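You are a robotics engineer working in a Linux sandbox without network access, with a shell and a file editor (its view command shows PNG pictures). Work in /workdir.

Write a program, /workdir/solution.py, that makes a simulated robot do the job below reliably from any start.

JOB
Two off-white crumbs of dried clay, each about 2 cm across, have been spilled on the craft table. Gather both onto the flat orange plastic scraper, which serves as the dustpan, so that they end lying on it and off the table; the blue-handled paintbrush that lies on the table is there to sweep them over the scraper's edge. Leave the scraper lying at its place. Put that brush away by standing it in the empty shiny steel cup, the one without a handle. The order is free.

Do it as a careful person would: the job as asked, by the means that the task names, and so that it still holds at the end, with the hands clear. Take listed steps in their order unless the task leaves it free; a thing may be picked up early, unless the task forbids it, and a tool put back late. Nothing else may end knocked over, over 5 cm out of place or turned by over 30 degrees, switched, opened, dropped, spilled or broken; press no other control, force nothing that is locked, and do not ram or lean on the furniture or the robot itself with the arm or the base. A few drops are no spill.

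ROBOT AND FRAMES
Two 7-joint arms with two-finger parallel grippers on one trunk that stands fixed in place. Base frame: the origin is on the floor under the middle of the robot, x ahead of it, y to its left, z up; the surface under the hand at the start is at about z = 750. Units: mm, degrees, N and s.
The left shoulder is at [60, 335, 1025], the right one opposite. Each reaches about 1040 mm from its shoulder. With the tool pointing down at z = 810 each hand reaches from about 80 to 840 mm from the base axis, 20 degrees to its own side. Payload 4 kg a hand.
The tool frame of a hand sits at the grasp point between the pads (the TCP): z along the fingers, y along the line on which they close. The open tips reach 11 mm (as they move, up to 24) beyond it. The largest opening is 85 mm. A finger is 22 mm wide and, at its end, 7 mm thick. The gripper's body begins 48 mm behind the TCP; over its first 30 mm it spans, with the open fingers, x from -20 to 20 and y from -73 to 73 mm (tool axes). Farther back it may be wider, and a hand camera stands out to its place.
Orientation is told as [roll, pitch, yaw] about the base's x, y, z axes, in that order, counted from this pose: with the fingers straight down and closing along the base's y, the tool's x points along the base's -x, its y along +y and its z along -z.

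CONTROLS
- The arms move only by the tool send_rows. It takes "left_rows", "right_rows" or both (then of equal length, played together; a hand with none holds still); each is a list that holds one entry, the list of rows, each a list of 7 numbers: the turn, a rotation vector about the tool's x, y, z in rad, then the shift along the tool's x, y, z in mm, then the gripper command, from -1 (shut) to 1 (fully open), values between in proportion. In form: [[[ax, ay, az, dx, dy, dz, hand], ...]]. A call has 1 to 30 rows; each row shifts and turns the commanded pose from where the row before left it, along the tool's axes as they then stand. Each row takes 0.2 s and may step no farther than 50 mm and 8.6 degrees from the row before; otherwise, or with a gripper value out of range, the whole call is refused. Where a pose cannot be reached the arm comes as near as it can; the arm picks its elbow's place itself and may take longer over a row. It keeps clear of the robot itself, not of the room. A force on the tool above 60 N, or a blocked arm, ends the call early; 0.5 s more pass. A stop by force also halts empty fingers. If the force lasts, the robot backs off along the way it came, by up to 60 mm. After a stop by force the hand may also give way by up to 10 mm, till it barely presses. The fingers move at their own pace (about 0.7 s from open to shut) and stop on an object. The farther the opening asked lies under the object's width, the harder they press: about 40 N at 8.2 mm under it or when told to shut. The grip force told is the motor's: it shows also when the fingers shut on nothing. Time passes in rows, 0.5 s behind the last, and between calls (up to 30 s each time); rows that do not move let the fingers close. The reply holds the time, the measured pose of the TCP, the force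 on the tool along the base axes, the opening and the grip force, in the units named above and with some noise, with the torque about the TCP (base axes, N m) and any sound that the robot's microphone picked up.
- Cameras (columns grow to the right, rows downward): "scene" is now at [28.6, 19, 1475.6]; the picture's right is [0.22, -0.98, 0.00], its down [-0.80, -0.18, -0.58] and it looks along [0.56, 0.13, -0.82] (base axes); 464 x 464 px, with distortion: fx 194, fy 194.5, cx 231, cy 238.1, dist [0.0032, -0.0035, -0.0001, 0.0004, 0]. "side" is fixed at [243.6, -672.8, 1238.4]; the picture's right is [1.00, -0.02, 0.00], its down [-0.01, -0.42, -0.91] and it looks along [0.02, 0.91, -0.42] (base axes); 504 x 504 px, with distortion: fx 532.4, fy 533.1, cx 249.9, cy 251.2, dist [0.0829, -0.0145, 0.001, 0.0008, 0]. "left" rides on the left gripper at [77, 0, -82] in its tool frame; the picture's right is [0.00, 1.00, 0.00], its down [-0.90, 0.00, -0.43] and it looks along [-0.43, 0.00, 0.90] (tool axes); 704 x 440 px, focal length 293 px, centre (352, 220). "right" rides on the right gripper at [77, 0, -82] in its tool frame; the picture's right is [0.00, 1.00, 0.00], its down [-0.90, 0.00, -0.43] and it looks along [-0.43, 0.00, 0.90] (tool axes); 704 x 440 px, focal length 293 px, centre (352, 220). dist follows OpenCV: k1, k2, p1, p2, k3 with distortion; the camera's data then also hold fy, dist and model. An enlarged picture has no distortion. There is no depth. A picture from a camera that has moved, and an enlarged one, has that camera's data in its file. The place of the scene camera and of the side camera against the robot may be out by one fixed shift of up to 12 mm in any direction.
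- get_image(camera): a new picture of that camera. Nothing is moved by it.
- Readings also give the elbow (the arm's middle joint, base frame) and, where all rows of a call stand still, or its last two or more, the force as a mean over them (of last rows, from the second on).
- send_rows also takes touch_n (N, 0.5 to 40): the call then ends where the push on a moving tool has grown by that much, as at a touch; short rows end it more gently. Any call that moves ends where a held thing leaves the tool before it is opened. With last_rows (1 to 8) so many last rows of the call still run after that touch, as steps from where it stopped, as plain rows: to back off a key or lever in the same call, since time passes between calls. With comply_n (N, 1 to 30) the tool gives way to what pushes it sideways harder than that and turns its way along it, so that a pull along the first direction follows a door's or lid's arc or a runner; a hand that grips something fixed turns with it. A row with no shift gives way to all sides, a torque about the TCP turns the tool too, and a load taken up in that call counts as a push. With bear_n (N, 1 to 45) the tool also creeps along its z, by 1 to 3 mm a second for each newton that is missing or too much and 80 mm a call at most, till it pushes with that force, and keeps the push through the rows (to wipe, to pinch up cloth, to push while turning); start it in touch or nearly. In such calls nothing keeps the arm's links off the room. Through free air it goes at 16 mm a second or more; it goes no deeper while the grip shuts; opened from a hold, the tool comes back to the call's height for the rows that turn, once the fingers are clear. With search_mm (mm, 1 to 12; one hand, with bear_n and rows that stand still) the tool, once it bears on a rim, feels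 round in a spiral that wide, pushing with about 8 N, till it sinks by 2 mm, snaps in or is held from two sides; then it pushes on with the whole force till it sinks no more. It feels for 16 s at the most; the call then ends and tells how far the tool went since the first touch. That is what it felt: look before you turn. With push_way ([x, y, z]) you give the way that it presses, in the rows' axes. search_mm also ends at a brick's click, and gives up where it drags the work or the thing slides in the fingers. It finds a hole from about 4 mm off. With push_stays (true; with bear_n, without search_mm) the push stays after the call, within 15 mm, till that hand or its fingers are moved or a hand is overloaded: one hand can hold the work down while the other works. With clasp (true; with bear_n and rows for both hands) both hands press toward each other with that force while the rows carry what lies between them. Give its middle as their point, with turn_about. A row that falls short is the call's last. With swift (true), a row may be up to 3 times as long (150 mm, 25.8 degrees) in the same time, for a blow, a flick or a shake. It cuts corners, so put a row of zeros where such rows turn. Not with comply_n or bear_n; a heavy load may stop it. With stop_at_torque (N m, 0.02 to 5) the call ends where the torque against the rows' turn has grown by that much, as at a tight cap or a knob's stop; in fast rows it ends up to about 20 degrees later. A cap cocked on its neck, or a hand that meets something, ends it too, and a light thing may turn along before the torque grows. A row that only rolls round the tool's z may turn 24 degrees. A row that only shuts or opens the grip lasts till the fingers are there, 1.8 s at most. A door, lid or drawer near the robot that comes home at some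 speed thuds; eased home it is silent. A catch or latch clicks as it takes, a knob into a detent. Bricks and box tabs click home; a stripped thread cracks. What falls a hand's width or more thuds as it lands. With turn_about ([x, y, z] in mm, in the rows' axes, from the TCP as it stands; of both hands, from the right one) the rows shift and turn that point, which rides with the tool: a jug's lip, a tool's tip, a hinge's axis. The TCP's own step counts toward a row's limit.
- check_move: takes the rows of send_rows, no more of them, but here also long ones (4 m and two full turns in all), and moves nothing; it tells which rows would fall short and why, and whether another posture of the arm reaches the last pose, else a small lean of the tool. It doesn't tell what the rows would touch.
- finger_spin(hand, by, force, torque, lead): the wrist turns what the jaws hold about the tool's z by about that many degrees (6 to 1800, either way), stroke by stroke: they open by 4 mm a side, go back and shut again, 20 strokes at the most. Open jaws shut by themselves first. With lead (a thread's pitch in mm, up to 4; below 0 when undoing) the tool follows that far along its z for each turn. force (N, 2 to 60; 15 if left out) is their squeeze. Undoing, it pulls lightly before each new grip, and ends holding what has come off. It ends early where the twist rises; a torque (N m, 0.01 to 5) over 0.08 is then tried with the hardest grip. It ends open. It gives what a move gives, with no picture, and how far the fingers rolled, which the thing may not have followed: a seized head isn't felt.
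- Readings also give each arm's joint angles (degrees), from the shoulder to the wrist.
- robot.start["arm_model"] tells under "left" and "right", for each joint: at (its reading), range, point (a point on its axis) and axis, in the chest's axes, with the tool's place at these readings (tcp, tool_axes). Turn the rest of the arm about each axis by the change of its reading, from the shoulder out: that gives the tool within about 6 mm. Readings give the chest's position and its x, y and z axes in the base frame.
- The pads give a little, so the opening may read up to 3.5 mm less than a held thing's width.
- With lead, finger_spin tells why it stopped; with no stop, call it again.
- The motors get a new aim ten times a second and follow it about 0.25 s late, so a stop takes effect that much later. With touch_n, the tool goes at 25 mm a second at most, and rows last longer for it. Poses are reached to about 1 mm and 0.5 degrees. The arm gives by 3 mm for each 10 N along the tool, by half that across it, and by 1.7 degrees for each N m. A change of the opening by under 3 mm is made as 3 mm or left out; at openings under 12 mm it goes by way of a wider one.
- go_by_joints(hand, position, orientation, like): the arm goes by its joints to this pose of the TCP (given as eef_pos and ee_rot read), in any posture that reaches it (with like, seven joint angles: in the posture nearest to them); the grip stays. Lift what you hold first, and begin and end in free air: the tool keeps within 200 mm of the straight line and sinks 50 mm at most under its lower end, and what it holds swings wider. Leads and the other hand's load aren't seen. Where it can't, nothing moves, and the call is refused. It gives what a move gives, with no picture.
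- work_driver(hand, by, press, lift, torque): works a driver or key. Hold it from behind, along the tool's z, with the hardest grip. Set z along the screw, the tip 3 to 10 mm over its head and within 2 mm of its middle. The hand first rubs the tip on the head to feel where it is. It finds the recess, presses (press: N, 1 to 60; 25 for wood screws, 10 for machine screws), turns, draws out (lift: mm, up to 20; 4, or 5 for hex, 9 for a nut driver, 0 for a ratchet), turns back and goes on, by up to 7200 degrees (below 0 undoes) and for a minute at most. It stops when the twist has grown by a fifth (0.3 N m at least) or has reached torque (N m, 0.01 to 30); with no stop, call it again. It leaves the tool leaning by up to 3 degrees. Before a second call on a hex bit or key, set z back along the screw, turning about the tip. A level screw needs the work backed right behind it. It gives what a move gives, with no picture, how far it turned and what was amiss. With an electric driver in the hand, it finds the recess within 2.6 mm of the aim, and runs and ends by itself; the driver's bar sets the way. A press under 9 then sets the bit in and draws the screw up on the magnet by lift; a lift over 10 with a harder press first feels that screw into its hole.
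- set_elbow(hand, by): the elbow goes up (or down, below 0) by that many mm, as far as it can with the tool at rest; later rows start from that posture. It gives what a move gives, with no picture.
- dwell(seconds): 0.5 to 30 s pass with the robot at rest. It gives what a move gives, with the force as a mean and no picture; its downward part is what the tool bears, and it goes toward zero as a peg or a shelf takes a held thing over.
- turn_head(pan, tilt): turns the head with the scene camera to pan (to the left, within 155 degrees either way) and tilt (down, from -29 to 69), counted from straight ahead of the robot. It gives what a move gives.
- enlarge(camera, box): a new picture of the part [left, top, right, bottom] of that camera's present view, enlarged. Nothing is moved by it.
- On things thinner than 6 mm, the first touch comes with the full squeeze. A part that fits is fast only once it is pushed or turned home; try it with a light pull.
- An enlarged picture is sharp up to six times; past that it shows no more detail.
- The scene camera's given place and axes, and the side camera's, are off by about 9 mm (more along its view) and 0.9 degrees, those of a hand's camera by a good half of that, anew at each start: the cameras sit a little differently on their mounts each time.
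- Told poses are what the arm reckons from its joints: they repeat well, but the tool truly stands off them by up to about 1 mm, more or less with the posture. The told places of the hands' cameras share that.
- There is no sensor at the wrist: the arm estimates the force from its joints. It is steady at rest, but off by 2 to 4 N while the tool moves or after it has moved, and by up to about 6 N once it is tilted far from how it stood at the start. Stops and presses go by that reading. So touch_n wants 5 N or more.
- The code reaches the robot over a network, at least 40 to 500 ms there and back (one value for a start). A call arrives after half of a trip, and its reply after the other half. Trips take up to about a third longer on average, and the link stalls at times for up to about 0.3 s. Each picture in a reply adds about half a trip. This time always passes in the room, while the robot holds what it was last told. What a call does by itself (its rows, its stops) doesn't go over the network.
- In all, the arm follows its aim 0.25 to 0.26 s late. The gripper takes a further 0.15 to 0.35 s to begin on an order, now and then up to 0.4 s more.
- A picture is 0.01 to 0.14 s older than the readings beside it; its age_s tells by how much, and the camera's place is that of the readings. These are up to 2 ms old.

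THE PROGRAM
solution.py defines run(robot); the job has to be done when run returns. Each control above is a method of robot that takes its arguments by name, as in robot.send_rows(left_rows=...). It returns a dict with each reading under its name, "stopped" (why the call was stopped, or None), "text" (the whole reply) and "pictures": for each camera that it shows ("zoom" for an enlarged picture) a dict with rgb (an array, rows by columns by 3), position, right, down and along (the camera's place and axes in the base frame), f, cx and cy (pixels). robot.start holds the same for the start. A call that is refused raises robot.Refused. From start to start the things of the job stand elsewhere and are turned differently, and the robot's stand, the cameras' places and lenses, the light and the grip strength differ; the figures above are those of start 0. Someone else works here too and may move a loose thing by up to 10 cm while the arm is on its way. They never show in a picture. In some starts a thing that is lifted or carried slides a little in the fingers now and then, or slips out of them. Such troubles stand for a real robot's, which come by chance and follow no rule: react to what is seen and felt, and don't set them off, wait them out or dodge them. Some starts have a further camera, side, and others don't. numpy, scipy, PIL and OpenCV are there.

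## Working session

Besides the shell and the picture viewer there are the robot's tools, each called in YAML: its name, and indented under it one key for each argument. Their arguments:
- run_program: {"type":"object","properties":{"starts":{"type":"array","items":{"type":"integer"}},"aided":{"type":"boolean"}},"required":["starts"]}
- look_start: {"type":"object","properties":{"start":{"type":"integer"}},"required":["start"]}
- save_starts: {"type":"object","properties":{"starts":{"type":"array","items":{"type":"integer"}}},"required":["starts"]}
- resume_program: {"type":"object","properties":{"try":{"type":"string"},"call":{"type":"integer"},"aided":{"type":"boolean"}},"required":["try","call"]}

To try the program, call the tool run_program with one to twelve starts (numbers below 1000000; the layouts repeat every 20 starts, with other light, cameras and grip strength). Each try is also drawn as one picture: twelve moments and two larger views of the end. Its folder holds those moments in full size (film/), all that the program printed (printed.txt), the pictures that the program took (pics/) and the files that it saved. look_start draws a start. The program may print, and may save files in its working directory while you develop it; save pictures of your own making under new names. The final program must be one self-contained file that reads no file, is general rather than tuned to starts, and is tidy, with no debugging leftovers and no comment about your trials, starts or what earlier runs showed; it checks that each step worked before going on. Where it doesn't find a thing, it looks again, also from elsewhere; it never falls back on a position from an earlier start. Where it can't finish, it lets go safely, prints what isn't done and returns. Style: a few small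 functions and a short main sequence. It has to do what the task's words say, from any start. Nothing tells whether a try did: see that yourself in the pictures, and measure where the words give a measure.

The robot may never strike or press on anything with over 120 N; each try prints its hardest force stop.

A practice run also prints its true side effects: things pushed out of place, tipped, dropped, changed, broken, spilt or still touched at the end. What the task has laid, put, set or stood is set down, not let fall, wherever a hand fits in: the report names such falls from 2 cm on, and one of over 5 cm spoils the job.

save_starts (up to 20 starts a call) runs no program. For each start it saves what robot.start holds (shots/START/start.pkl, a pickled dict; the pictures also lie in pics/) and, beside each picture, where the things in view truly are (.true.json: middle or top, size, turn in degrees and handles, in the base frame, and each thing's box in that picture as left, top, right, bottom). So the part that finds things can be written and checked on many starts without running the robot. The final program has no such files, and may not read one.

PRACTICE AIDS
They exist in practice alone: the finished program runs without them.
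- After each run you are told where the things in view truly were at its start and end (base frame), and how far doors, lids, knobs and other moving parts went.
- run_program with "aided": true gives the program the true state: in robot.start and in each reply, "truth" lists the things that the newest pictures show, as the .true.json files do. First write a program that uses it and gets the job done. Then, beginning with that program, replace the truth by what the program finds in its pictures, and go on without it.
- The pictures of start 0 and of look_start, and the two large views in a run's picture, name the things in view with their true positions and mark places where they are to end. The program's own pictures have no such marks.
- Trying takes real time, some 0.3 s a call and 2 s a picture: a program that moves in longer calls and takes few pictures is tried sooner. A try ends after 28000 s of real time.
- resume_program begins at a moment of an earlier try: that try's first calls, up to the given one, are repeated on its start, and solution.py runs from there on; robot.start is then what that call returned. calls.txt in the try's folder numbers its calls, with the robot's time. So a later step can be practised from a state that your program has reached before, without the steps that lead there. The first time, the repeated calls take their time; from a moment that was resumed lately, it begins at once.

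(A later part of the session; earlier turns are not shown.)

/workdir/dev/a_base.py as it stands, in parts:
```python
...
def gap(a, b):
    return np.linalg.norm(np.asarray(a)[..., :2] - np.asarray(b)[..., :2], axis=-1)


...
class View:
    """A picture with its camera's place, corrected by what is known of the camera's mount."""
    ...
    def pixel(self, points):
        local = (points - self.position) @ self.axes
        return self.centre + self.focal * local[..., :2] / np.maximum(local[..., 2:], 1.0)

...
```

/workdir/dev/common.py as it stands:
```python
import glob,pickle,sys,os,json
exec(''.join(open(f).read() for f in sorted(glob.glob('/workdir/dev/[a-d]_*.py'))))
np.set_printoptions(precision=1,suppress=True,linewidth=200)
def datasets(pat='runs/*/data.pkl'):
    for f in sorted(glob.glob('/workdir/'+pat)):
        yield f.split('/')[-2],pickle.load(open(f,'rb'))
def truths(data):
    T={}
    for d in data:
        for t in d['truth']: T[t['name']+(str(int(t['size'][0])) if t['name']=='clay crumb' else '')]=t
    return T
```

View /workdir/dev/m1.png

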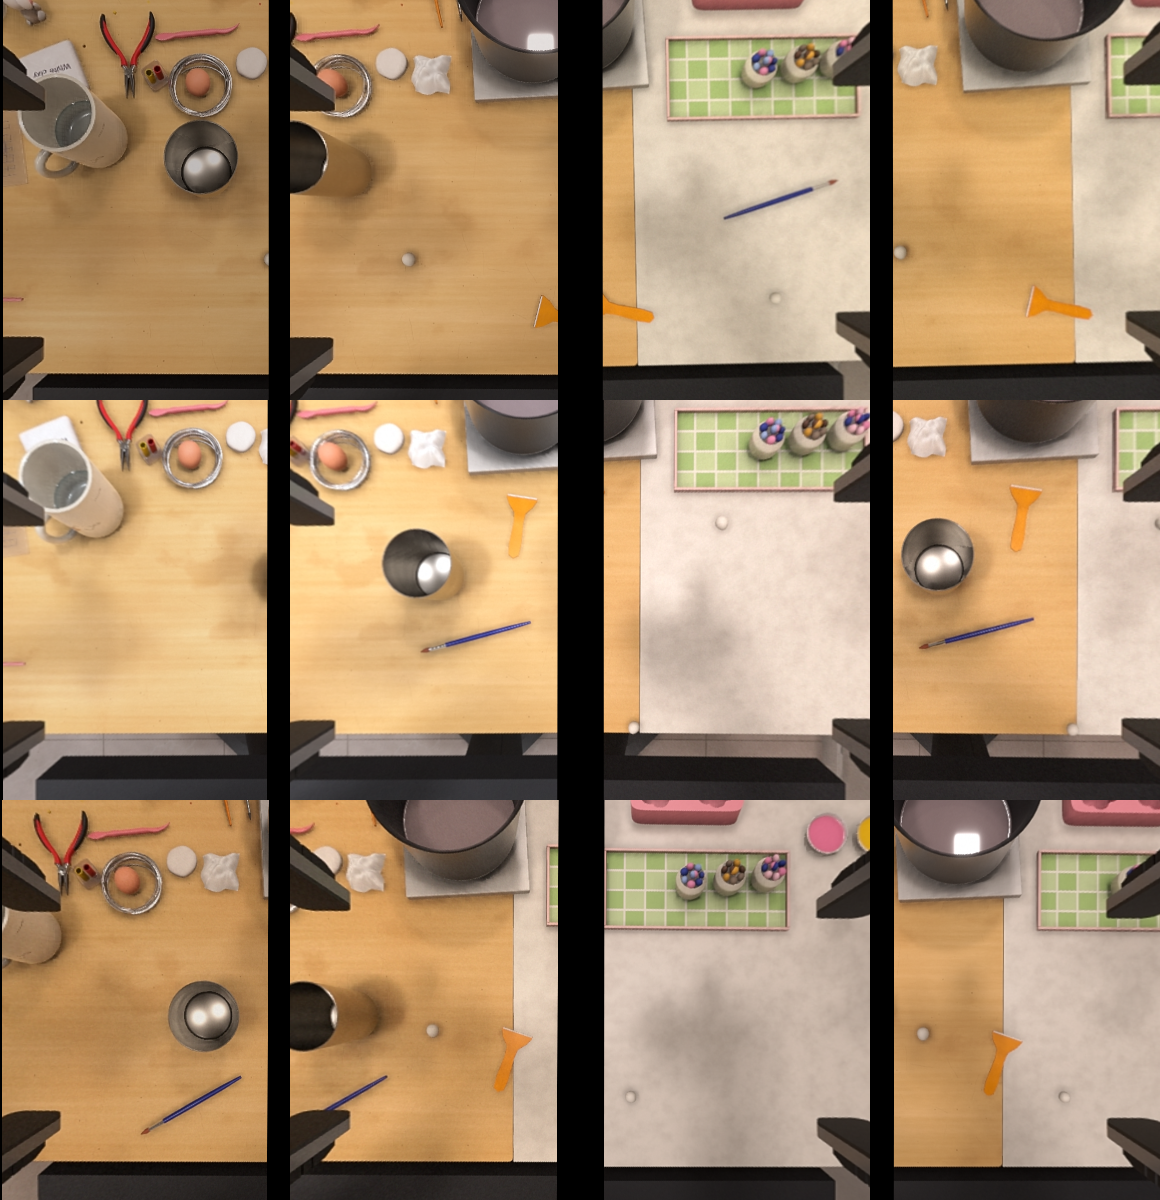

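run_program:
  starts: [20,23,24,26,27,28,31,32,33,34,35,37]
  aided: true

```text
start 20: the program ran to its end; ended at 63 s after 32 calls; force stops 0; side effects: none; picture: runs/011_start20/film.png
truly, at the start (base frame, mm): blue paintbrush middle [463.0, 31.0, 754.0], turned -80.0 degrees; clay crumb middle [350.0, 45.0, 757.0], turned -141.0 degrees; orange plastic scraper middle [351.0, -142.0, 751.0], turned 57.0 degrees; clay crumb middle [344.0, 93.0, 756.0], turned -99.0 degrees; steel tool cup middle [475.0, 196.0, 795.0], turned -116.0 degrees; patterned mug middle [570.0, 463.0, 797.0], turned 150.0 degrees; clay berry pot middle [663.0, -228.0, 775.0], turned 170.0 degrees; peach clay ball middle [662.0, 310.0, 765.0]; small wire coil middle [664.0, 308.0, 755.0], turned 90.0 degrees; checked drying tray middle [660.0, -240.0, 754.0], turned 90.0 degrees; clay pebble pot middle [669.0, -284.0, 775.0], turned 130.0 degrees; red clay punch middle [678.0, 366.0, 763.0], turned 90.0 degrees; yellow clay punch middle [673.0, 378.0, 763.0], turned 90.0 degrees; small clear box middle [675.0, 372.0, 759.0], turned 125.0 degrees; crumpled tissue middle [682.0, 176.0, 760.0]; white clay disc middle [698.0, 233.0, 754.0]
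truly, at the end (base frame, mm): blue paintbrush middle [463.0, 31.0, 754.0], turned -80.0 degrees; clay crumb middle [350.0, 45.0, 757.0], turned -141.0 degrees; orange plastic scraper middle [351.0, -142.0, 751.0], turned 57.0 degrees; clay crumb middle [344.0, 93.0, 756.0], turned -99.0 degrees; steel tool cup middle [475.0, 196.0, 795.0], turned -116.0 degrees; pink needle tool middle [350.0, 649.0, 753.0], turned 90.0 degrees; patterned mug middle [570.0, 463.0, 797.0], turned 150.0 degrees; clear clay press plate middle [568.0, 625.0, 767.0], turned 98.0 degrees; grey work tile middle [600.0, -600.0, 753.0], turned 85.0 degrees

start 23: the program ran to its end; ended at 46 s after 28 calls; force stops 0; side effects: none; picture: runs/011_start23/film.png
truly, at the start (base frame, mm): blue paintbrush middle [361.0, 157.0, 754.0], turned 102.0 degrees; clay crumb middle [402.0, -7.0, 757.0], turned -130.0 degrees; orange plastic scraper middle [351.0, -318.0, 751.0], turned 134.0 degrees; clay crumb middle [523.0, -53.0, 756.0], turned 60.0 degrees; steel tool cup middle [462.0, 167.0, 795.0], turned -9.0 degrees; patterned mug middle [520.0, 363.0, 797.0], turned 150.0 degrees; peach clay ball middle [612.0, 210.0, 765.0]; small wire coil middle [614.0, 208.0, 755.0], turned 90.0 degrees; yellow clay punch middle [623.0, 278.0, 763.0], turned 90.0 degrees; red clay punch middle [628.0, 266.0, 763.0], turned 90.0 degrees; small clear box middle [625.0, 272.0, 759.0], turned 125.0 degrees; crumpled tissue middle [632.0, 76.0, 760.0]; white clay disc middle [648.0, 133.0, 754.0]; clay berry pot middle [613.0, -328.0, 775.0], turned 170.0 degrees; short pink modelling tool middle [694.0, 212.0, 754.0], turned 96.0 degrees; long-nose pliers handle middle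 [674.0, 293.0, 755.0], turned to -0.0 degrees (shut 0.0, open 14.0)
truly, at the end (base frame, mm): blue paintbrush middle [361.0, 157.0, 754.0], turned 102.0 degrees; clay crumb middle [402.0, -7.0, 757.0], turned -130.0 degrees; orange plastic scraper middle [351.0, -318.0, 751.0], turned 134.0 degrees; clay crumb middle [523.0, -53.0, 756.0], turned 60.0 degrees; steel tool cup middle [462.0, 167.0, 795.0], turned -9.0 degrees; pink needle tool middle [300.0, 549.0, 753.0], turned 90.0 degrees; clear clay press plate middle [518.0, 525.0, 767.0], turned 98.0 degrees; unpainted puppy figurine middle [588.0, -550.0, 776.0], turned 100.0 degrees; patterned mug middle [520.0, 363.0, 797.0], turned 150.0 degrees; grey work tile middle [550.0, -700.0, 753.0], turned 85.0 degrees
truly, parts that move: long-nose pliers handle turns from 0 (shut) to 14 (open) degrees: -0 at the start, -0 to -0 on the way, -0 at the end

start 24: the program ran to its end; ended at 52 s after 28 calls; force stops 0; side effects: none; picture: runs/011_start24/film.png
truly, at the start (base frame, mm): blue paintbrush middle [577.0, 6.0, 754.0], turned 70.0 degrees; clay crumb middle [314.0, 57.0, 757.0], turned 78.0 degrees; orange plastic scraper middle [436.0, -269.0, 751.0], turned 164.0 degrees; clay crumb middle [423.0, -140.0, 756.0], turned -125.0 degrees; steel tool cup middle [494.0, 225.0, 795.0], turned 20.0 degrees; crumpled tissue middle [682.0, 176.0, 760.0]; peach clay ball middle [662.0, 311.0, 765.0]; white clay disc middle [698.0, 233.0, 754.0]; small wire coil middle [664.0, 308.0, 755.0], turned 90.0 degrees; black saucepan middle [805.0, -21.0, 817.0], turned -36.0 degrees; white tile middle [738.0, 22.0, 755.0], turned 93.0 degrees
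truly, at the end (base frame, mm): blue paintbrush middle [577.0, 6.0, 754.0], turned 70.0 degrees; clay crumb middle [314.0, 57.0, 757.0], turned 78.0 degrees; orange plastic scraper middle [436.0, -269.0, 751.0], turned 164.0 degrees; clay crumb middle [423.0, -140.0, 756.0], turned -125.0 degrees; steel tool cup middle [494.0, 225.0, 795.0], turned 20.0 degrees; pink needle tool middle [350.0, 649.0, 753.0], turned 90.0 degrees; patterned mug middle [570.0, 464.0, 797.0], turned 150.0 degrees; clear clay press plate middle [568.0, 625.0, 767.0], turned 98.0 degrees; grey work tile middle [600.0, -600.0, 753.0], turned 85.0 degrees
truly, parts that move: long-nose pliers handle turns from 0 (shut) to 14 (open) degrees: -0 at the start, -0 to -0 on the way, -0 at the end

start 26: the program ran to its end; ended at 40 s after 30 calls; force stops 0; side effects: none; picture: runs/011_start26/film.png
truly, at the start (base frame, mm): blue paintbrush middle [366.0, 219.0, 754.0], turned 97.0 degrees; clay crumb middle [238.0, 38.0, 757.0], turned 176.0 degrees; orange plastic scraper middle [278.0, -201.0, 751.0], turned -18.0 degrees; clay crumb middle [268.0, 128.0, 756.0], turned 148.0 degrees; steel tool cup middle [475.0, 248.0, 795.0], turned 131.0 degrees; patterned mug middle [520.0, 413.0, 797.0], turned 150.0 degrees; yellow clay punch middle [623.0, 328.0, 763.0], turned 90.0 degrees; peach clay ball middle [612.0, 260.0, 765.0]; red clay punch middle [628.0, 316.0, 763.0], turned 90.0 degrees; small clear box middle [625.0, 322.0, 759.0], turned 125.0 degrees; black saucepan middle [755.0, -71.0, 817.0], turned -36.0 degrees; crumpled tissue middle [632.0, 126.0, 760.0]; small wire coil middle [614.0, 258.0, 755.0], turned 90.0 degrees; clay berry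 pot middle [613.0, -278.0, 775.0], turned 170.0 degrees; white tile middle [688.0, -28.0, 755.0], turned 93.0 degrees; clear clay press plate middle [518.0, 575.0, 767.0], turned 98.0 degrees
truly, at the end (base frame, mm): blue paintbrush middle [366.0, 219.0, 754.0], turned 97.0 degrees; clay crumb middle [238.0, 38.0, 757.0], turned 176.0 degrees; orange plastic scraper middle [278.0, -201.0, 751.0], turned -18.0 degrees; clay crumb middle [268.0, 128.0, 756.0], turned 148.0 degrees; steel tool cup middle [475.0, 248.0, 795.0], turned 131.0 degrees; pink needle tool middle [300.0, 599.0, 753.0], turned 90.0 degrees; clear clay press plate middle [518.0, 575.0, 767.0], turned 98.0 degrees; patterned mug middle [520.0, 413.0, 797.0], turned 150.0 degrees; grey work tile middle [550.0, -650.0, 753.0], turned 85.0 degrees; unpainted puppy figurine middle [588.0, -500.0, 776.0], turned 100.0 degrees
STOP left [ 315.07984038 -167.45770673  890.        ] fell short
STOP left [ 230.41160174 -185.6590629   890.        ] fell short

start 27: the program ran to its end; ended at 42 s after 28 calls; force stops 0; side effects: none; picture: runs/011_start27/film.png
truly, at the start (base frame, mm): blue paintbrush middle [599.0, -56.0, 754.0], turned 59.0 degrees; clay crumb middle [385.0, -55.0, 757.0], turned -112.0 degrees; orange plastic scraper middle [591.0, -246.0, 751.0], turned -78.0 degrees; clay crumb middle [346.0, 53.0, 756.0], turned -60.0 degrees; steel tool cup middle [555.0, 167.0, 795.0], turned 133.0 degrees; peach clay ball middle [712.0, 261.0, 765.0]; patterned mug middle [620.0, 414.0, 797.0], turned 150.0 degrees; crumpled tissue middle [732.0, 126.0, 760.0]; clay berry pot middle [713.0, -278.0, 775.0], turned 170.0 degrees; small wire coil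 middle [714.0, 258.0, 755.0], turned 90.0 degrees; white clay disc middle [748.0, 183.0, 754.0]
truly, at the end (base frame, mm): blue paintbrush middle [599.0, -56.0, 754.0], turned 59.0 degrees; clay crumb middle [385.0, -55.0, 757.0], turned -112.0 degrees; orange plastic scraper middle [591.0, -246.0, 751.0], turned -78.0 degrees; clay crumb middle [346.0, 53.0, 756.0], turned -60.0 degrees; steel tool cup middle [555.0, 167.0, 795.0], turned 133.0 degrees; pink needle tool middle [400.0, 599.0, 753.0], turned 90.0 degrees; clear clay press plate middle [618.0, 575.0, 767.0], turned 98.0 degrees

start 28: the program ran to its end; ended at 52 s after 32 calls; force stops 0; side effects: none; picture: runs/011_start28/film.png
truly, at the start (base frame, mm): blue paintbrush middle [450.0, -129.0, 754.0], turned -103.0 degrees; clay crumb middle [298.0, -102.0, 757.0], turned -81.0 degrees; orange plastic scraper middle [310.0, 32.0, 751.0], turned 56.0 degrees; clay crumb middle [277.0, -56.0, 756.0], turned -54.0 degrees; steel tool cup middle [507.0, 177.0, 795.0], turned 26.0 degrees; clay berry pot middle [663.0, -228.0, 775.0], turned 170.0 degrees
truly, at the end (base frame, mm): blue paintbrush middle [450.0, -129.0, 754.0], turned -103.0 degrees; clay crumb middle [298.0, -102.0, 757.0], turned -81.0 degrees; orange plastic scraper middle [310.0, 32.0, 751.0], turned 56.0 degrees; clay crumb middle [277.0, -56.0, 756.0], turned -54.0 degrees; steel tool cup middle [507.0, 177.0, 795.0], turned 26.0 degrees; pink needle tool middle [350.0, 649.0, 753.0], turned 90.0 degrees; patterned mug middle [570.0, 464.0, 797.0], turned 150.0 degrees; clear clay press plate middle [568.0, 625.0, 767.0], turned 98.0 degrees; grey work tile middle [600.0, -600.0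, 753.0], turned 85.0 degrees
truly, parts that move: long-nose pliers handle turns from 0 (shut) to 14 (open) degrees: -0 at the start, -0 to -0 on the way, -0 at the end

start 31: the program ran to its end; ended at 53 s after 26 calls; force stops 0; side effects: none; picture: runs/011_start31/film.png
truly, at the start (base frame, mm): blue paintbrush middle [323.0, 84.0, 754.0], turned 101.0 degrees; clay crumb middle [436.0, -118.0, 757.0], turned 171.0 degrees; orange plastic scraper middle [505.0, -215.0, 751.0], turned 3.0 degrees; clay crumb middle [481.0, -331.0, 756.0], turned 11.0 degrees; steel tool cup middle [552.0, 0.0, 795.0], turned 94.0 degrees; crumpled tissue middle [682.0, 76.0, 760.0]; peach clay ball middle [662.0, 211.0, 765.0]; small wire coil middle [664.0, 208.0, 755.0], turned 90.0 degrees; white clay disc middle [698.0, 133.0, 754.0]; patterned mug middle [570.0, 364.0, 797.0], turned 150.0 degrees; clay berry pot middle [663.0, -328.0, 775.0], turned 170.0 degrees; clay pebble pot middle [669.0, -384.0, 775.0], turned 130.0 degrees; red clay punch middle [677.0, 267.0, 763.0], turned 90.0 degrees; yellow clay punch middle [672.0, 278.0, 763.0], turned 90.0 degrees
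truly, at the end (base frame, mm): blue paintbrush middle [323.0, 84.0, 754.0], turned 101.0 degrees; clay crumb middle [436.0, -118.0, 757.0], turned 171.0 degrees; orange plastic scraper middle [505.0, -215.0, 751.0], turned 3.0 degrees; clay crumb middle [481.0, -331.0, 756.0], turned 11.0 degrees; steel tool cup middle [552.0, 0.0, 795.0], turned 94.0 degrees; pink needle tool middle [350.0, 549.0, 753.0], turned 90.0 degrees; clear clay press plate middle [568.0, 525.0, 767.0], turned 98.0 degrees; patterned mug middle [570.0, 364.0, 797.0], turned 150.0 degrees; unpainted puppy figurine middle [638.0, -550.0, 776.0], turned 100.0 degrees

start 32: the program ran to its end; ended at 50 s after 24 calls; force stops 0; side effects: none; picture: runs/011_start32/film.png
truly, at the start (base frame, mm): blue paintbrush middle [506.0, -321.0, 754.0], turned -97.0 degrees; clay crumb middle [528.0, 182.0, 757.0], turned -56.0 degrees; orange plastic scraper middle [324.0, -356.0, 751.0], turned -122.0 degrees; clay crumb middle [311.0, -26.0, 756.0], turned -2.0 degrees; steel tool cup middle [607.0, 214.0, 795.0], turned 94.0 degrees; crumpled tissue middle [732.0, 126.0, 760.0]
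truly, at the end (base frame, mm): blue paintbrush middle [506.0, -321.0, 754.0], turned -97.0 degrees; clay crumb middle [528.0, 182.0, 757.0], turned -56.0 degrees; orange plastic scraper middle [324.0, -356.0, 751.0], turned -122.0 degrees; clay crumb middle [311.0, -26.0, 756.0], turned -2.0 degrees; steel tool cup middle [607.0, 214.0, 795.0], turned 94.0 degrees; pink needle tool middle [400.0, 599.0, 753.0], turned 90.0 degrees; clear clay press plate middle [618.0, 575.0, 767.0], turned 98.0 degrees
truly, parts that move: long-nose pliers handle turns from 0 (shut) to 14 (open) degrees: -0 at the start, -0 to -0 on the way, -0 at the end
STOP right [263.7488085   -9.64992656 890.        ] fell short

start 33: the program ran to its end; ended at 46 s after 32 calls; force stops 0; side effects: none; picture: runs/011_start33/film.png
truly, at the start (base frame, mm): blue paintbrush middle [520.0, 33.0, 754.0], turned 6.0 degrees; clay crumb middle [360.0, 139.0, 757.0], turned -133.0 degrees; orange plastic scraper middle [356.0, -123.0, 751.0], turned 114.0 degrees; clay crumb middle [440.0, -156.0, 756.0], turned 87.0 degrees; steel tool cup middle [546.0, 253.0, 795.0], turned -54.0 degrees; patterned mug middle [620.0, 413.0, 797.0], turned 150.0 degrees; peach clay ball middle [712.0, 260.0, 765.0]; yellow clay punch middle [723.0, 328.0, 763.0], turned 90.0 degrees; red clay punch middle [728.0, 316.0, 763.0], turned 90.0 degrees; small wire coil middle [714.0, 258.0, 755.0], turned 90.0 degrees; small clear box middle [725.0, 322.0, 759.0], turned 125.0 degrees; pink needle tool middle [400.0, 599.0, 753.0], turned 90.0 degrees
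truly, at the end (base frame, mm): blue paintbrush middle [520.0, 33.0, 754.0], turned 6.0 degrees; clay crumb middle [360.0, 139.0, 757.0], turned -133.0 degrees; orange plastic scraper middle [356.0, -123.0, 751.0], turned 114.0 degrees; clay crumb middle [440.0, -156.0, 756.0], turned 87.0 degrees; steel tool cup middle [546.0, 253.0, 795.0], turned -54.0 degrees; pink needle tool middle [400.0, 599.0, 753.0], turned 90.0 degrees; clear clay press plate middle [618.0, 575.0, 767.0], turned 98.0 degrees
STOP left [386.17841666 -83.13443631 890.        ] fell short
STOP left [ 306.38620078 -116.79750637  890.        ] fell short
STOP left [ 466.69003189 -113.71948205  890.        ] fell short

start 34: the program ran to its end; ended at 56 s after 26 calls; force stops 0; side effects: none; picture: runs/011_start34/film.png
truly, at the start (base frame, mm): blue paintbrush middle [345.0, 95.0, 754.0], turned 123.0 degrees; clay crumb middle [333.0, -60.0, 757.0], turned 142.0 degrees; orange plastic scraper middle [529.0, -231.0, 751.0], turned 88.0 degrees; clay crumb middle [531.0, -343.0, 756.0], turned -6.0 degrees; steel tool cup middle [582.0, 200.0, 795.0], turned 104.0 degrees; patterned mug middle [620.0, 364.0, 797.0], turned 150.0 degrees
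truly, at the end (base frame, mm): blue paintbrush middle [345.0, 95.0, 754.0], turned 123.0 degrees; clay crumb middle [333.0, -60.0, 757.0], turned 142.0 degrees; orange plastic scraper middle [529.0, -231.0, 751.0], turned 88.0 degrees; clay crumb middle [531.0, -343.0, 756.0], turned -6.0 degrees; steel tool cup middle [582.0, 200.0, 795.0], turned 104.0 degrees; pink needle tool middle [400.0, 549.0, 753.0], turned 90.0 degrees; clear clay press plate middle [618.0, 525.0, 767.0], turned 98.0 degrees

start 35: the program ran to its end; ended at 44 s after 28 calls; force stops 0; side effects: none; picture: runs/011_start35/film.png
truly, at the start (base frame, mm): blue paintbrush middle [567.0, 30.0, 754.0], turned 114.0 degrees; clay crumb middle [359.0, -43.0, 757.0], turned -152.0 degrees; orange plastic scraper middle [507.0, -402.0, 751.0], turned -70.0 degrees; clay crumb middle [328.0, -296.0, 756.0], turned 84.0 degrees; steel tool cup middle [570.0, 180.0, 795.0], turned 90.0 degrees; clay berry pot middle [663.0, -278.0, 775.0], turned 170.0 degrees
truly, at the end (base frame, mm): blue paintbrush middle [567.0, 30.0, 754.0], turned 114.0 degrees; clay crumb middle [359.0, -43.0, 757.0], turned -152.0 degrees; orange plastic scraper middle [507.0, -402.0, 751.0], turned -70.0 degrees; clay crumb middle [328.0, -296.0, 756.0], turned 84.0 degrees; steel tool cup middle [570.0, 180.0, 795.0], turned 90.0 degrees; pink needle tool middle [350.0, 599.0, 753.0], turned 90.0 degrees; clear clay press plate middle [568.0, 575.0, 767.0], turned 98.0 degrees; patterned mug middle [570.0, 414.0, 797.0], turned 150.0 degrees; grey work tile middle [600.0, -650.0, 753.0], turned 85.0 degrees; unpainted puppy figurine middle [638.0, -500.0, 776.0], turned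 100.0 degrees

start 37: the program ran to its end; ended at 51 s after 30 calls; force stops 0; side effects: none; picture: runs/011_start37/film.png
truly, at the start (base frame, mm): blue paintbrush middle [312.0, -79.0, 754.0], turned -99.0 degrees; clay crumb middle [411.0, -24.0, 757.0], turned -151.0 degrees; orange plastic scraper middle [501.0, -49.0, 751.0], turned -7.0 degrees; clay crumb middle [271.0, -209.0, 756.0], turned 19.0 degrees; steel tool cup middle [460.0, 317.0, 795.0], turned -25.0 degrees; peach clay ball middle [612.0, 310.0, 765.0]; crumpled tissue middle [632.0, 176.0, 760.0]; small wire coil middle [614.0, 308.0, 755.0], turned 90.0 degrees; white clay disc middle [648.0, 233.0, 754.0]; red clay punch middle [628.0, 366.0, 763.0], turned 90.0 degrees; yellow clay punch middle [623.0, 378.0, 763.0], turned 90.0 degrees; patterned mug middle [520.0, 463.0, 797.0], turned 150.0 degrees; small clear box middle [625.0, 372.0, 759.0], turned 125.0 degrees; spray button middle [799.0, 258.0, 849.0], slid to -0.0 (shut 0.0, open 4.0); short pink modelling tool middle [694.0, 312.0, 754.0], turned 96.0 degrees; spray head middle [799.0, 258.0, 798.0], turned 90.0 degrees
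truly, at the end (base frame, mm): blue paintbrush middle [312.0, -79.0, 754.0], turned -99.0 degrees; clay crumb middle [411.0, -24.0, 757.0], turned -151.0 degrees; orange plastic scraper middle [501.0, -49.0, 751.0], turned -7.0 degrees; clay crumb middle [271.0, -209.0, 756.0], turned 19.0 degrees; steel tool cup middle [460.0, 317.0, 795.0], turned -25.0 degrees; pink needle tool middle [300.0, 649.0, 753.0], turned 90.0 degrees; patterned mug middle [520.0, 463.0, 797.0], turned 150.0 degrees; clear clay press plate middle [518.0, 625.0, 767.0], turned 98.0 degrees; grey work tile middle [550.0, -600.0, 753.0], turned 85.0 degrees; unpainted puppy figurine middle [588.0, -450.0, 776.0], turned 100.0 degrees; sealed white clay pack middle [632.0, 519.0, 757.0]
truly, parts that move: spray button slides from 0 (shut) to 4 (open) mm: -0 at the start, -0 to -0 on the way, -0 at the end; long-nose pliers handle turns from 0 (shut) to 14 (open) degrees: -0 at the start, -0 to -0 on the way, -0 at the end
STOP left [ 300.  560. 1060.] fell short
```

```bash
cd /workdir && ls runs/011_start26; sed -n 1,60p runs/011_start26/calls.txt | cut -c1-330 | head -24; echo; cut -c1-330 runs/011_start37/calls.txt | sed -n 14,24p
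```

```text
calls.txt
data.pkl
film
film.png
pics
printed.txt
solution.py
1 3.0 s send_rows
2 3.2 s get_image
3 6.3 s send_rows
4 6.4 s get_image
5 8.3 s send_rows
6 8.4 s get_image
7 10.6 s send_rows
8 10.7 s get_image
9 12.7 s send_rows
10 12.8 s get_image
11 14.0 s send_rows
12 14.1 s get_image
13 15.0 s send_rows
14 15.1 s get_image
15 16.6 s send_rows
16 16.7 s get_image
17 17.9 s send_rows
18 21.1 s send_rows
19 23.5 s send_rows
20 23.6 s get_image
21 25.3 s send_rows
22 25.4 s get_image
23 29.3 s send_rows
24 29.4 s get_image

14 19.0 s get_image
15 23.7 s send_rows
16 23.8 s get_image
17 25.8 s send_rows
18 30.8 s send_rows
19 33.1 s send_rows
20 33.3 s get_image
21 35.0 s send_rows
22 35.1 s get_image
23 39.7 s send_rows
24 39.8 s get_image
```

```bash
cd /workdir && cat > dev/t4.py <<'E'
exec(open('dev/common.py').read())
def ortho(v,c,half,z,res=1.0):
    X,Y=np.meshgrid(c[0]+np.arange(half,-half,-res),c[1]+np.arange(half,-half,-res),indexing='ij')
    px=v.pixel(np.dstack([X,Y,X*0+z])).astype(np.float32)
    return cv2.remap(v.rgb,px[...,0],px[...,1],cv2.INTER_LINEAR)
cr=[];sc=[]
for n,data in datasets():
    T=truths(data)
    for d in data:
        v=View(d['pic'],np.zeros(4))
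        for k,t in T.items():
            p=np.array(t['centre']); u=v.pixel(p)
            if not(30<u[0]<674 and 20<u[1]<420) or gap(p,v.position)>230: continue
            if 'crumb' in k: cr.append(ortho(v,p,28,757,0.8))
            if 'scraper' in k: sc.append(ortho(v,p,60,752,1.0))
def tile(L,c):
    L=L+[L[0]*0]*(-len(L)%c)
    return np.vstack([np.hstack(L[i:i+c]) for i in range(0,len(L),c)])
print(len(cr),len(sc))
cv2.imwrite('dev/m1.png',tile(cr,17)[...,::-1]); cv2.imwrite('dev/m2.png',tile(sc,11)[...,::-1])
E
python dev/t4.py
```

```text
196 97
```

View /workdir/dev/m1.png

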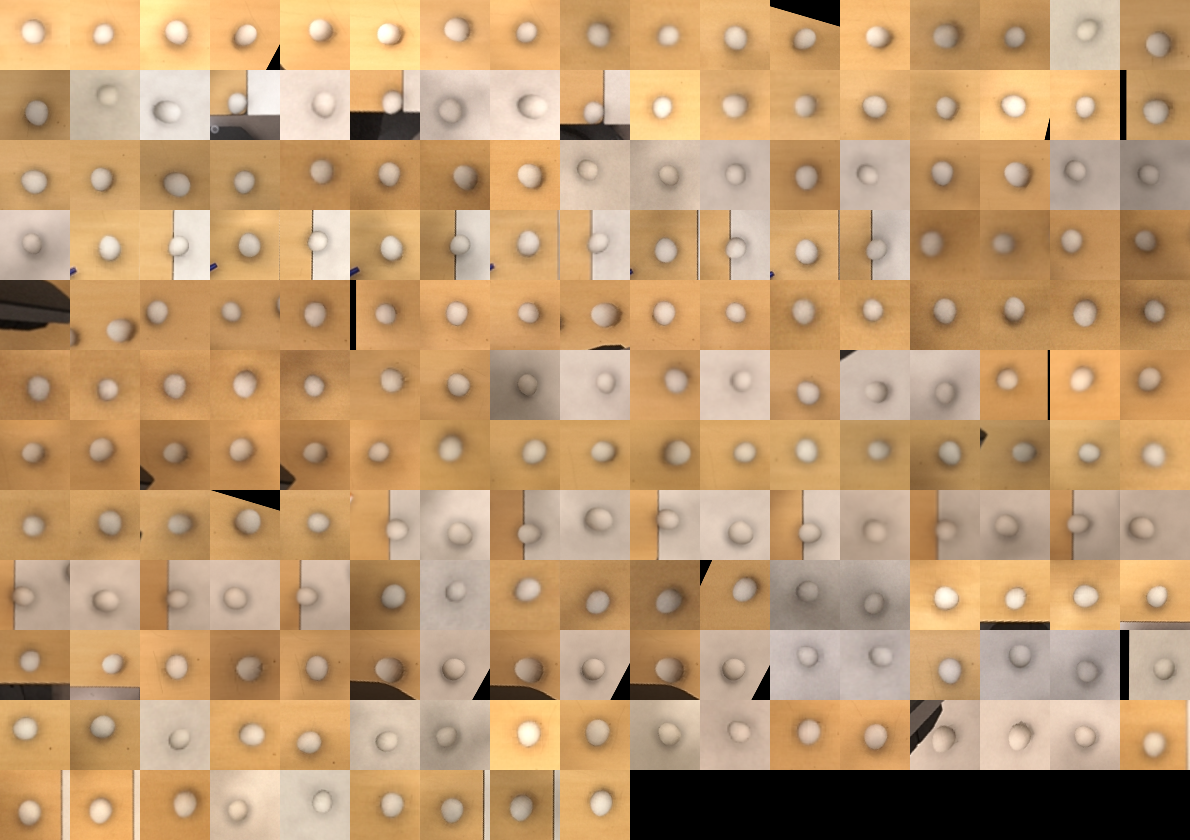

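View /workdir/dev/m2.png

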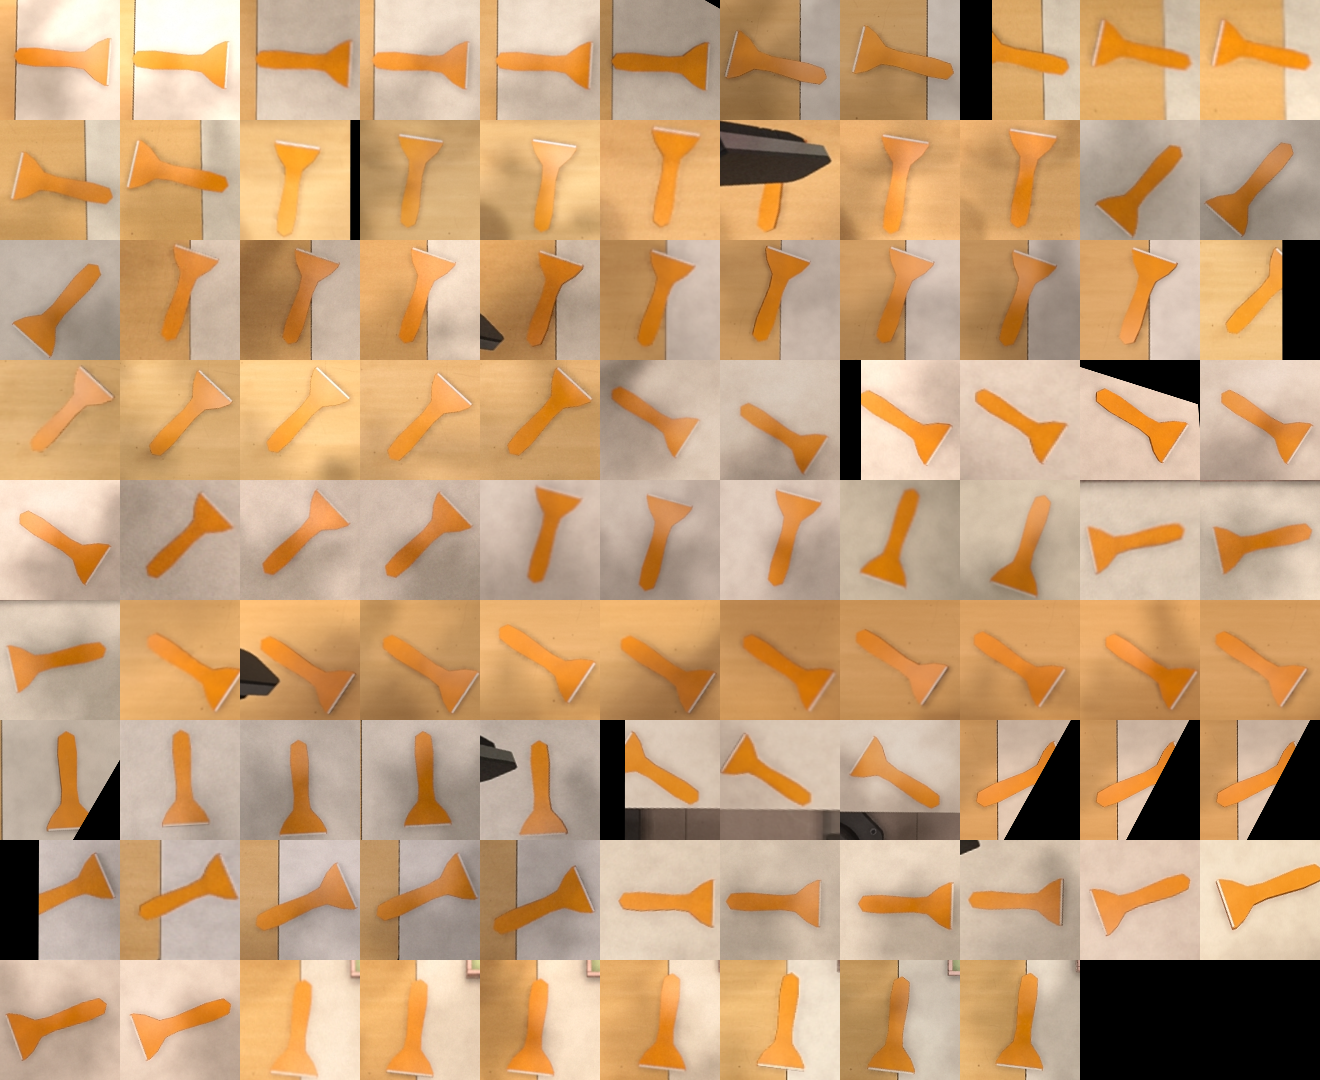

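```bash
cd /workdir && cat > dev/t5.py <<'E'
exec(open('dev/common.py').read())
def ortho(v,c,half,z,res=1.0):
    X,Y=np.meshgrid(c[0]+np.arange(half,-half,-res),c[1]+np.arange(half,-half,-res),indexing='ij')
    px=v.pixel(np.dstack([X,Y,X*0+z])).astype(np.float32)
    return cv2.remap(v.rgb,px[...,0],px[...,1],cv2.INTER_LINEAR)
sc=[]
K=cv2.getStructuringElement(cv2.MORPH_ELLIPSE,(33,33))
for n,data in datasets():
    T=truths(data)
    for d in data:
        v=View(d['pic'],np.zeros(4))
        for k,t in T.items():
            p=np.array(t['centre']); u=v.pixel(p)
            if not(30<u[0]<674 and 20<u[1]<420) or gap(p,v.position)>230: continue
            if 'scraper' in k:
                L=np.log(cv2.GaussianBlur(ortho(v,p,60,752,1.0).astype(np.float32),(0,0),0.8)+10)
                a=cv2.morphologyEx(L[...,0]-L[...,1],cv2.MORPH_TOPHAT,K); b=cv2.morphologyEx(L[...,1]-L[...,2],cv2.MORPH_TOPHAT,K)
                sc.append(np.clip(np.dstack([a/0.12,b/0.4,a*0])*255,0,255).astype(np.uint8))
def tile(L,c):
    L=L+[L[0]*0]*(-len(L)%c)
    return np.vstack([np.hstack(L[i:i+c]) for i in range(0,len(L),c)])
cv2.imwrite('dev/m2.png',cv2.resize(tile(sc,11)[...,::-1],None,fx=.8,fy=.8,interpolation=cv2.INTER_AREA))
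E
python dev/t5.py
```

```text
(no output)
```

View /workdir/dev/m2.png

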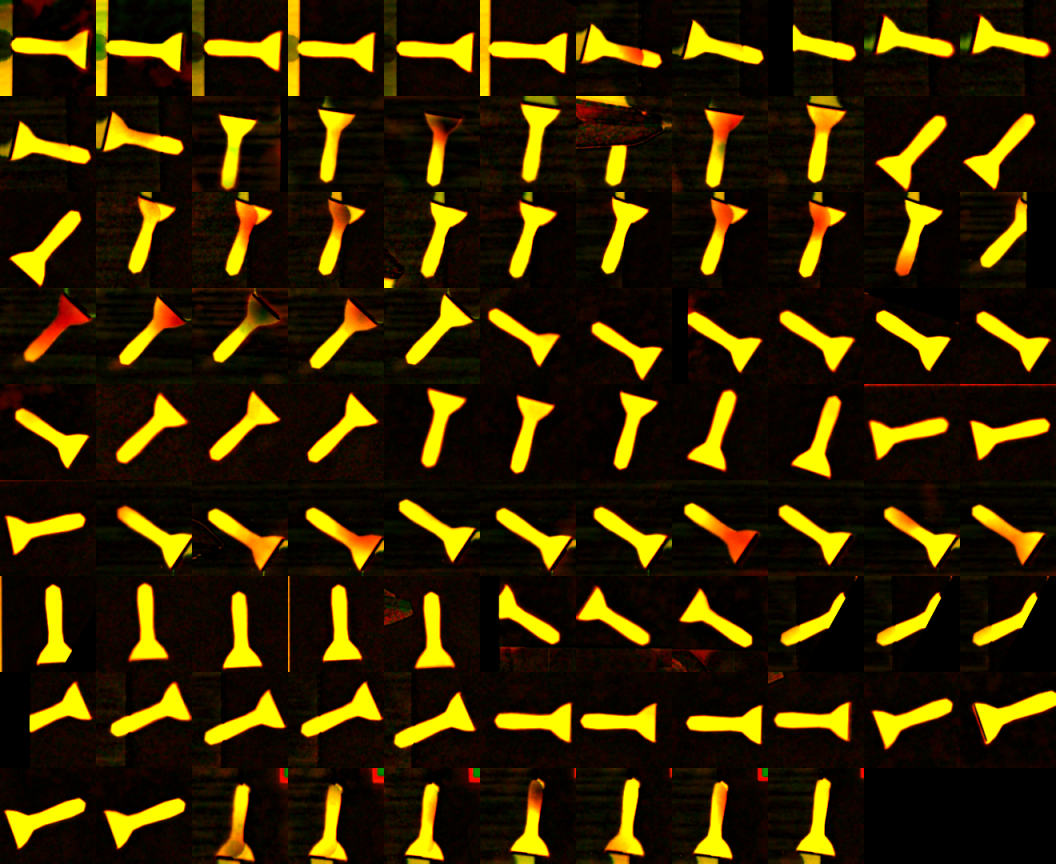

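```bash
cd /workdir && cat > dev/t6.py <<'E'
exec(open('dev/common.py').read())
ims=[]
for n,data in list(datasets())[:4]:
    for h in('left','right'):
        S=[d['pic']['rgb'] for d in data if d['tag']=='survey' and d['hand']==h]
        ims.append(np.max(S,axis=0)[190:])
cv2.imwrite('dev/m1.png',np.vstack([np.hstack(ims[i:i+2]) for i in range(0,8,2)])[...,::-1])
E
python dev/t6.py
```

```text
(no output)
```

View /workdir/dev/m1.png

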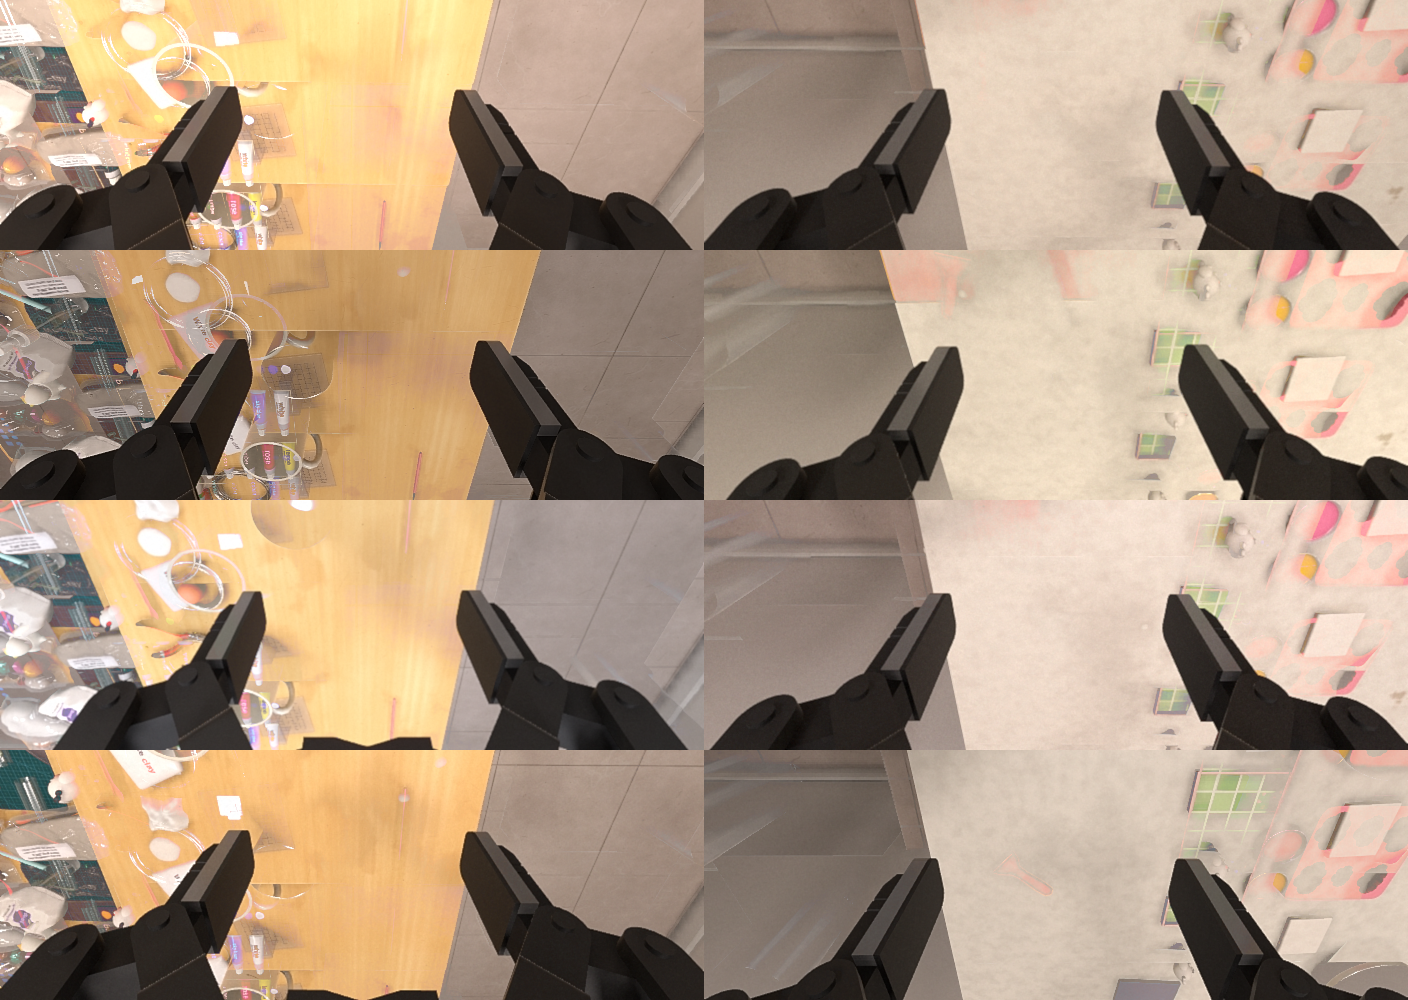

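```bash
cd /workdir && cat dev/e3.py; echo ------; cat dev/e4.py | head -50; cat runs/004_start0/printed.txt | cut -c1-200 | tail -22
```

```text
def show(b,tag):
    o=b.st
    print(tag,[(t['name'][-7:],t['centre'],t['yaw'],t['tilt'],t['foot_top_z']) for n in('blue paint','crumb','scraper') for t in things(o,n)], b.st['left_force'],b.st['right_force'])
def run(robot):
    b=Bot(robot); st=robot.start
    h='left'; a=18
    t=np.array([75.8,0,50.2])
    bd=np.array([np.cos(np.radians(a)),0,np.sin(np.radians(a))])
    con=t-bd*12
    S=np.array([351,-141,750.]); u=dirv(57)
    p,_=b.pose(h); b.move(h,[(p+[-30,-30,30],None)])
    b.jaws('right',0)
    H=S+u*35
    R=frame(57+180,25)
    R=frame(57,-25)
    print(robot.check_move(right_rows=[b.rows('right',[(H+[0,0,150],R)],1000,100)])['text'])
    b.go('right',H+[0,0,150]+u*60,R)
    b.move('right',[(H+[0,0,40]+u*15,R)])
    b.call('get_image',camera='right')
    b.move('right',[(H+[0,0,20]+u*15,R)],step=2,touch_n=5)
    o=b.call('send_rows',right_rows=[[[0,0,0,0,0,0,-1]]*3],bear_n=8,push_stays=True,push_way=[float(v) for v in R.T@-Z]); print(o['text'])
    b.call('get_image',camera='side')
    def crumb():
        return np.array([t for t in things(b.st,'crumb') if t['size'][0]>18][0]['centre'])
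    c=crumb(); c[2]=756; q=S-u*35; q[2]=756; d=unit(q-c)
    R=frame(np.degrees(np.arctan2(d[1],d[0]))-90); off=R@con
    b.move(h,[(c-d*25-off+[0,0,30],R),(c-d*25-off,R)])
    b.move(h,[(q-d*40-off,R)],step=8)
    for k in range(36,11,-4):
        b.move(h,[(q-d*k-off,R)],step=2)
        b.call('get_image',camera=h); show(b,k)
    b.call('get_image',camera='side')
------
S=np.array([350.3,-141.5,750.]); u=dirv(56.5); v=np.cross(Z,u); E=S-u*48.5
def show(b,tag):
    o=b.st
    c=[t for t in things(o,'crumb') if t['size'][0]>18][0]; br=things(o,'blue paint')[0]
    d=np.array(c['centre'])-E
    print(tag,'depth %.1f lat %.1f z %.0f tilt %d yaw %d'%(d@u,d@v,d[2],c['tilt'],c['yaw']),'brush',br['foot_top_z'],'scr',things(o,'scraper')[0]['centre'],b.st['left_force'])
def run(robot):
    import builtins
    b=Bot(robot); st=robot.start
    h='left'; a=18
    t=np.array([75.8,0,50.2])
    bd=np.array([np.cos(np.radians(a)),0,np.sin(np.radians(a))])
    con=t-bd*ALONG
    c=np.array([t for t in things(b.st,'crumb') if t['size'][0]>18][0]['centre']); c[2]=750+HGT
    show(b,'start')
    R=frame(56.5-90,LEAN); off=R@con
    b.move(h,[(c-u*25-off+[0,0,10],R),(c-u*25-off,R)],step=10)
    d0=(c-E)@u
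    for k,step,dz in STEPS:
        rows=b.rows(h,[(c+u*(k-d0)-off+Z*dz,R)],step)
        b.call('send_rows',left_rows=[rows]); show(b,k)
    b.call('get_image',camera=h)
    p,_=b.pose(h)
    b.call('send_rows',left_rows=[b.rows(h,[(p-u*15+Z*2,R)],5)]); show(b,'back')
    for i in range(3): b.call('dwell',seconds=1); show(b,'rest')
    b.call('get_image',camera=h)
right_joint angles: [8.6, 69.5, -64.7, 89.9, -125.7, -87.9, 150.5]
right_elbow: [449.0, -280.1, 1177.1]
right joints allow a turn about the tool's z of: [50.0, -30.0]
chest position: [-0.2, -0.1, 1024.7]
chest axes: [[1.0, 0.0, 0.0001], [0.0, 1.0, 0.0], [-0.0001, 0.0, 1.0]]
head pan, tilt: [12.6, 54.7]
move left [ 233.5 -194.4  802.5] -> [ 234.  -194.4  802.9] [ 0.000e+00 -1.000e-01  1.431e+02] F [-0.6, -2.0, -2.5] q [77.8, 47.3, 11.2, 82.2, -10.5, 51.6, -26.6] None []
move left [ 256.4 -163.8  802.5] -> [ 255.9 -163.9  801.7] [-1.000e-01 -1.000e-01  1.431e+02] F [0.9, -2.3, -0.3] q [74.6, 45.2, 10.8, 87.2, -10.2, 48.7, -23.3] None []
move left [ 258.8 -160.6  802.5] -> [ 258.5 -160.2  802.5] [1.000e-01 1.000e-01 1.431e+02] F [0.7, -2.0, -2.1] q [74.1, 44.8, 10.7, 88.0, -10.2, 48.0, -22.8] None []
36 [('ntbrush', [252.0, -156.0, 780.0], -37.0, 21, [749.0, 811.0]), ('y crumb', [314.0, -187.0, 757.0], 175.0, 0, [750.0, 764.0]), ('y crumb', [344.0, 93.0, 756.0], -99.0, 1, [750.0, 762.0]), ('scrape
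move left [ 261.2 -157.4  802.5] -> [ 261.2 -158.3  803.3] [2.000e-01 1.000e-01 1.433e+02] F [-0.5, -3.5, -0.7] q [73.7, 44.6, 10.7, 88.2, -10.2, 47.9, -22.5] None []
32 [('ntbrush', [255.0, -154.0, 780.0], -38.0, 21, [751.0, 810.0]), ('y crumb', [314.0, -186.0, 758.0], 178.0, 6, [750.0, 766.0]), ('y crumb', [344.0, 93.0, 756.0], -99.0, 1, [750.0, 762.0]), ('scrape
move left [ 263.6 -154.2  802.5] -> [ 263.7 -154.1  802.7] [2.000e-01 1.000e-01 1.433e+02] F [-1.2, -2.4, 0.8] q [73.3, 44.4, 10.6, 88.9, -10.2, 47.5, -22.1] None []
28 [('ntbrush', [258.0, -150.0, 780.0], -39.0, 19, [756.0, 803.0]), ('y crumb', [315.0, -185.0, 759.0], -175.0, 21, [748.0, 770.0]), ('y crumb', [344.0, 93.0, 756.0], -99.0, 1, [750.0, 762.0]), ('scra
move left [ 266.  -151.   802.5] -> [ 266.4 -149.7  802. ] [ -0.2  -0.2 143.3] F [0.3, -1.2, -0.4] q [73.0, 44.4, 10.7, 89.0, -10.0, 47.8, -21.9] None []
24 [('ntbrush', [260.0, -145.0, 779.0], -38.0, 15, [764.0, 795.0]), ('y crumb', [318.0, -182.0, 762.0], -179.0, 51, [747.0, 777.0]), ('y crumb', [344.0, 93.0, 756.0], -99.0, 1, [750.0, 762.0]), ('scra
move left [ 268.4 -147.8  802.5] -> [ 268.4 -148.2  802.4] [-2.000e-01 -1.000e-01  1.432e+02] F [0.3, -1.7, 0.1] q [72.8, 44.2, 10.6, 89.3, -9.9, 47.5, -21.5] None []
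20 [('ntbrush', [262.0, -144.0, 780.0], -38.0, 15, [765.0, 794.0]), ('y crumb', [319.0, -181.0, 762.0], 178.0, 59, [747.0, 777.0]), ('y crumb', [344.0, 93.0, 756.0], -99.0, 1, [750.0, 762.0]), ('scrap
move left [ 270.8 -144.6  802.5] -> [ 270.9 -144.4  802.8] [ -0.2   0.  143.1] F [1.0, -1.4, -0.4] q [72.4, 43.9, 10.6, 89.9, -9.8, 47.1, -21.1] None []
16 [('ntbrush', [265.0, -140.0, 780.0], -38.0, 15, [766.0, 794.0]), ('y crumb', [321.0, -179.0, 762.0], 165.0, 75, [747.0, 777.0]), ('y crumb', [344.0, 93.0, 756.0], -99.0, 1, [750.0, 762.0]), ('scrap
move left [ 273.2 -141.4  802.5] -> [ 272.6 -141.1  801.9] [1.000e-01 3.000e-01 1.432e+02] F [0.1, -1.7, -0.6] q [71.9, 43.6, 10.4, 90.9, -9.9, 46.1, -20.6] None []
12 [('ntbrush', [267.0, -137.0, 779.0], -37.0, 15, [767.0, 791.0]), ('y crumb', [322.0, -175.0, 761.0], 140.0, 100, [747.0, 776.0]), ('y crumb', [344.0, 93.0, 756.0], -99.0, 1, [750.0, 762.0]), ('scra
```

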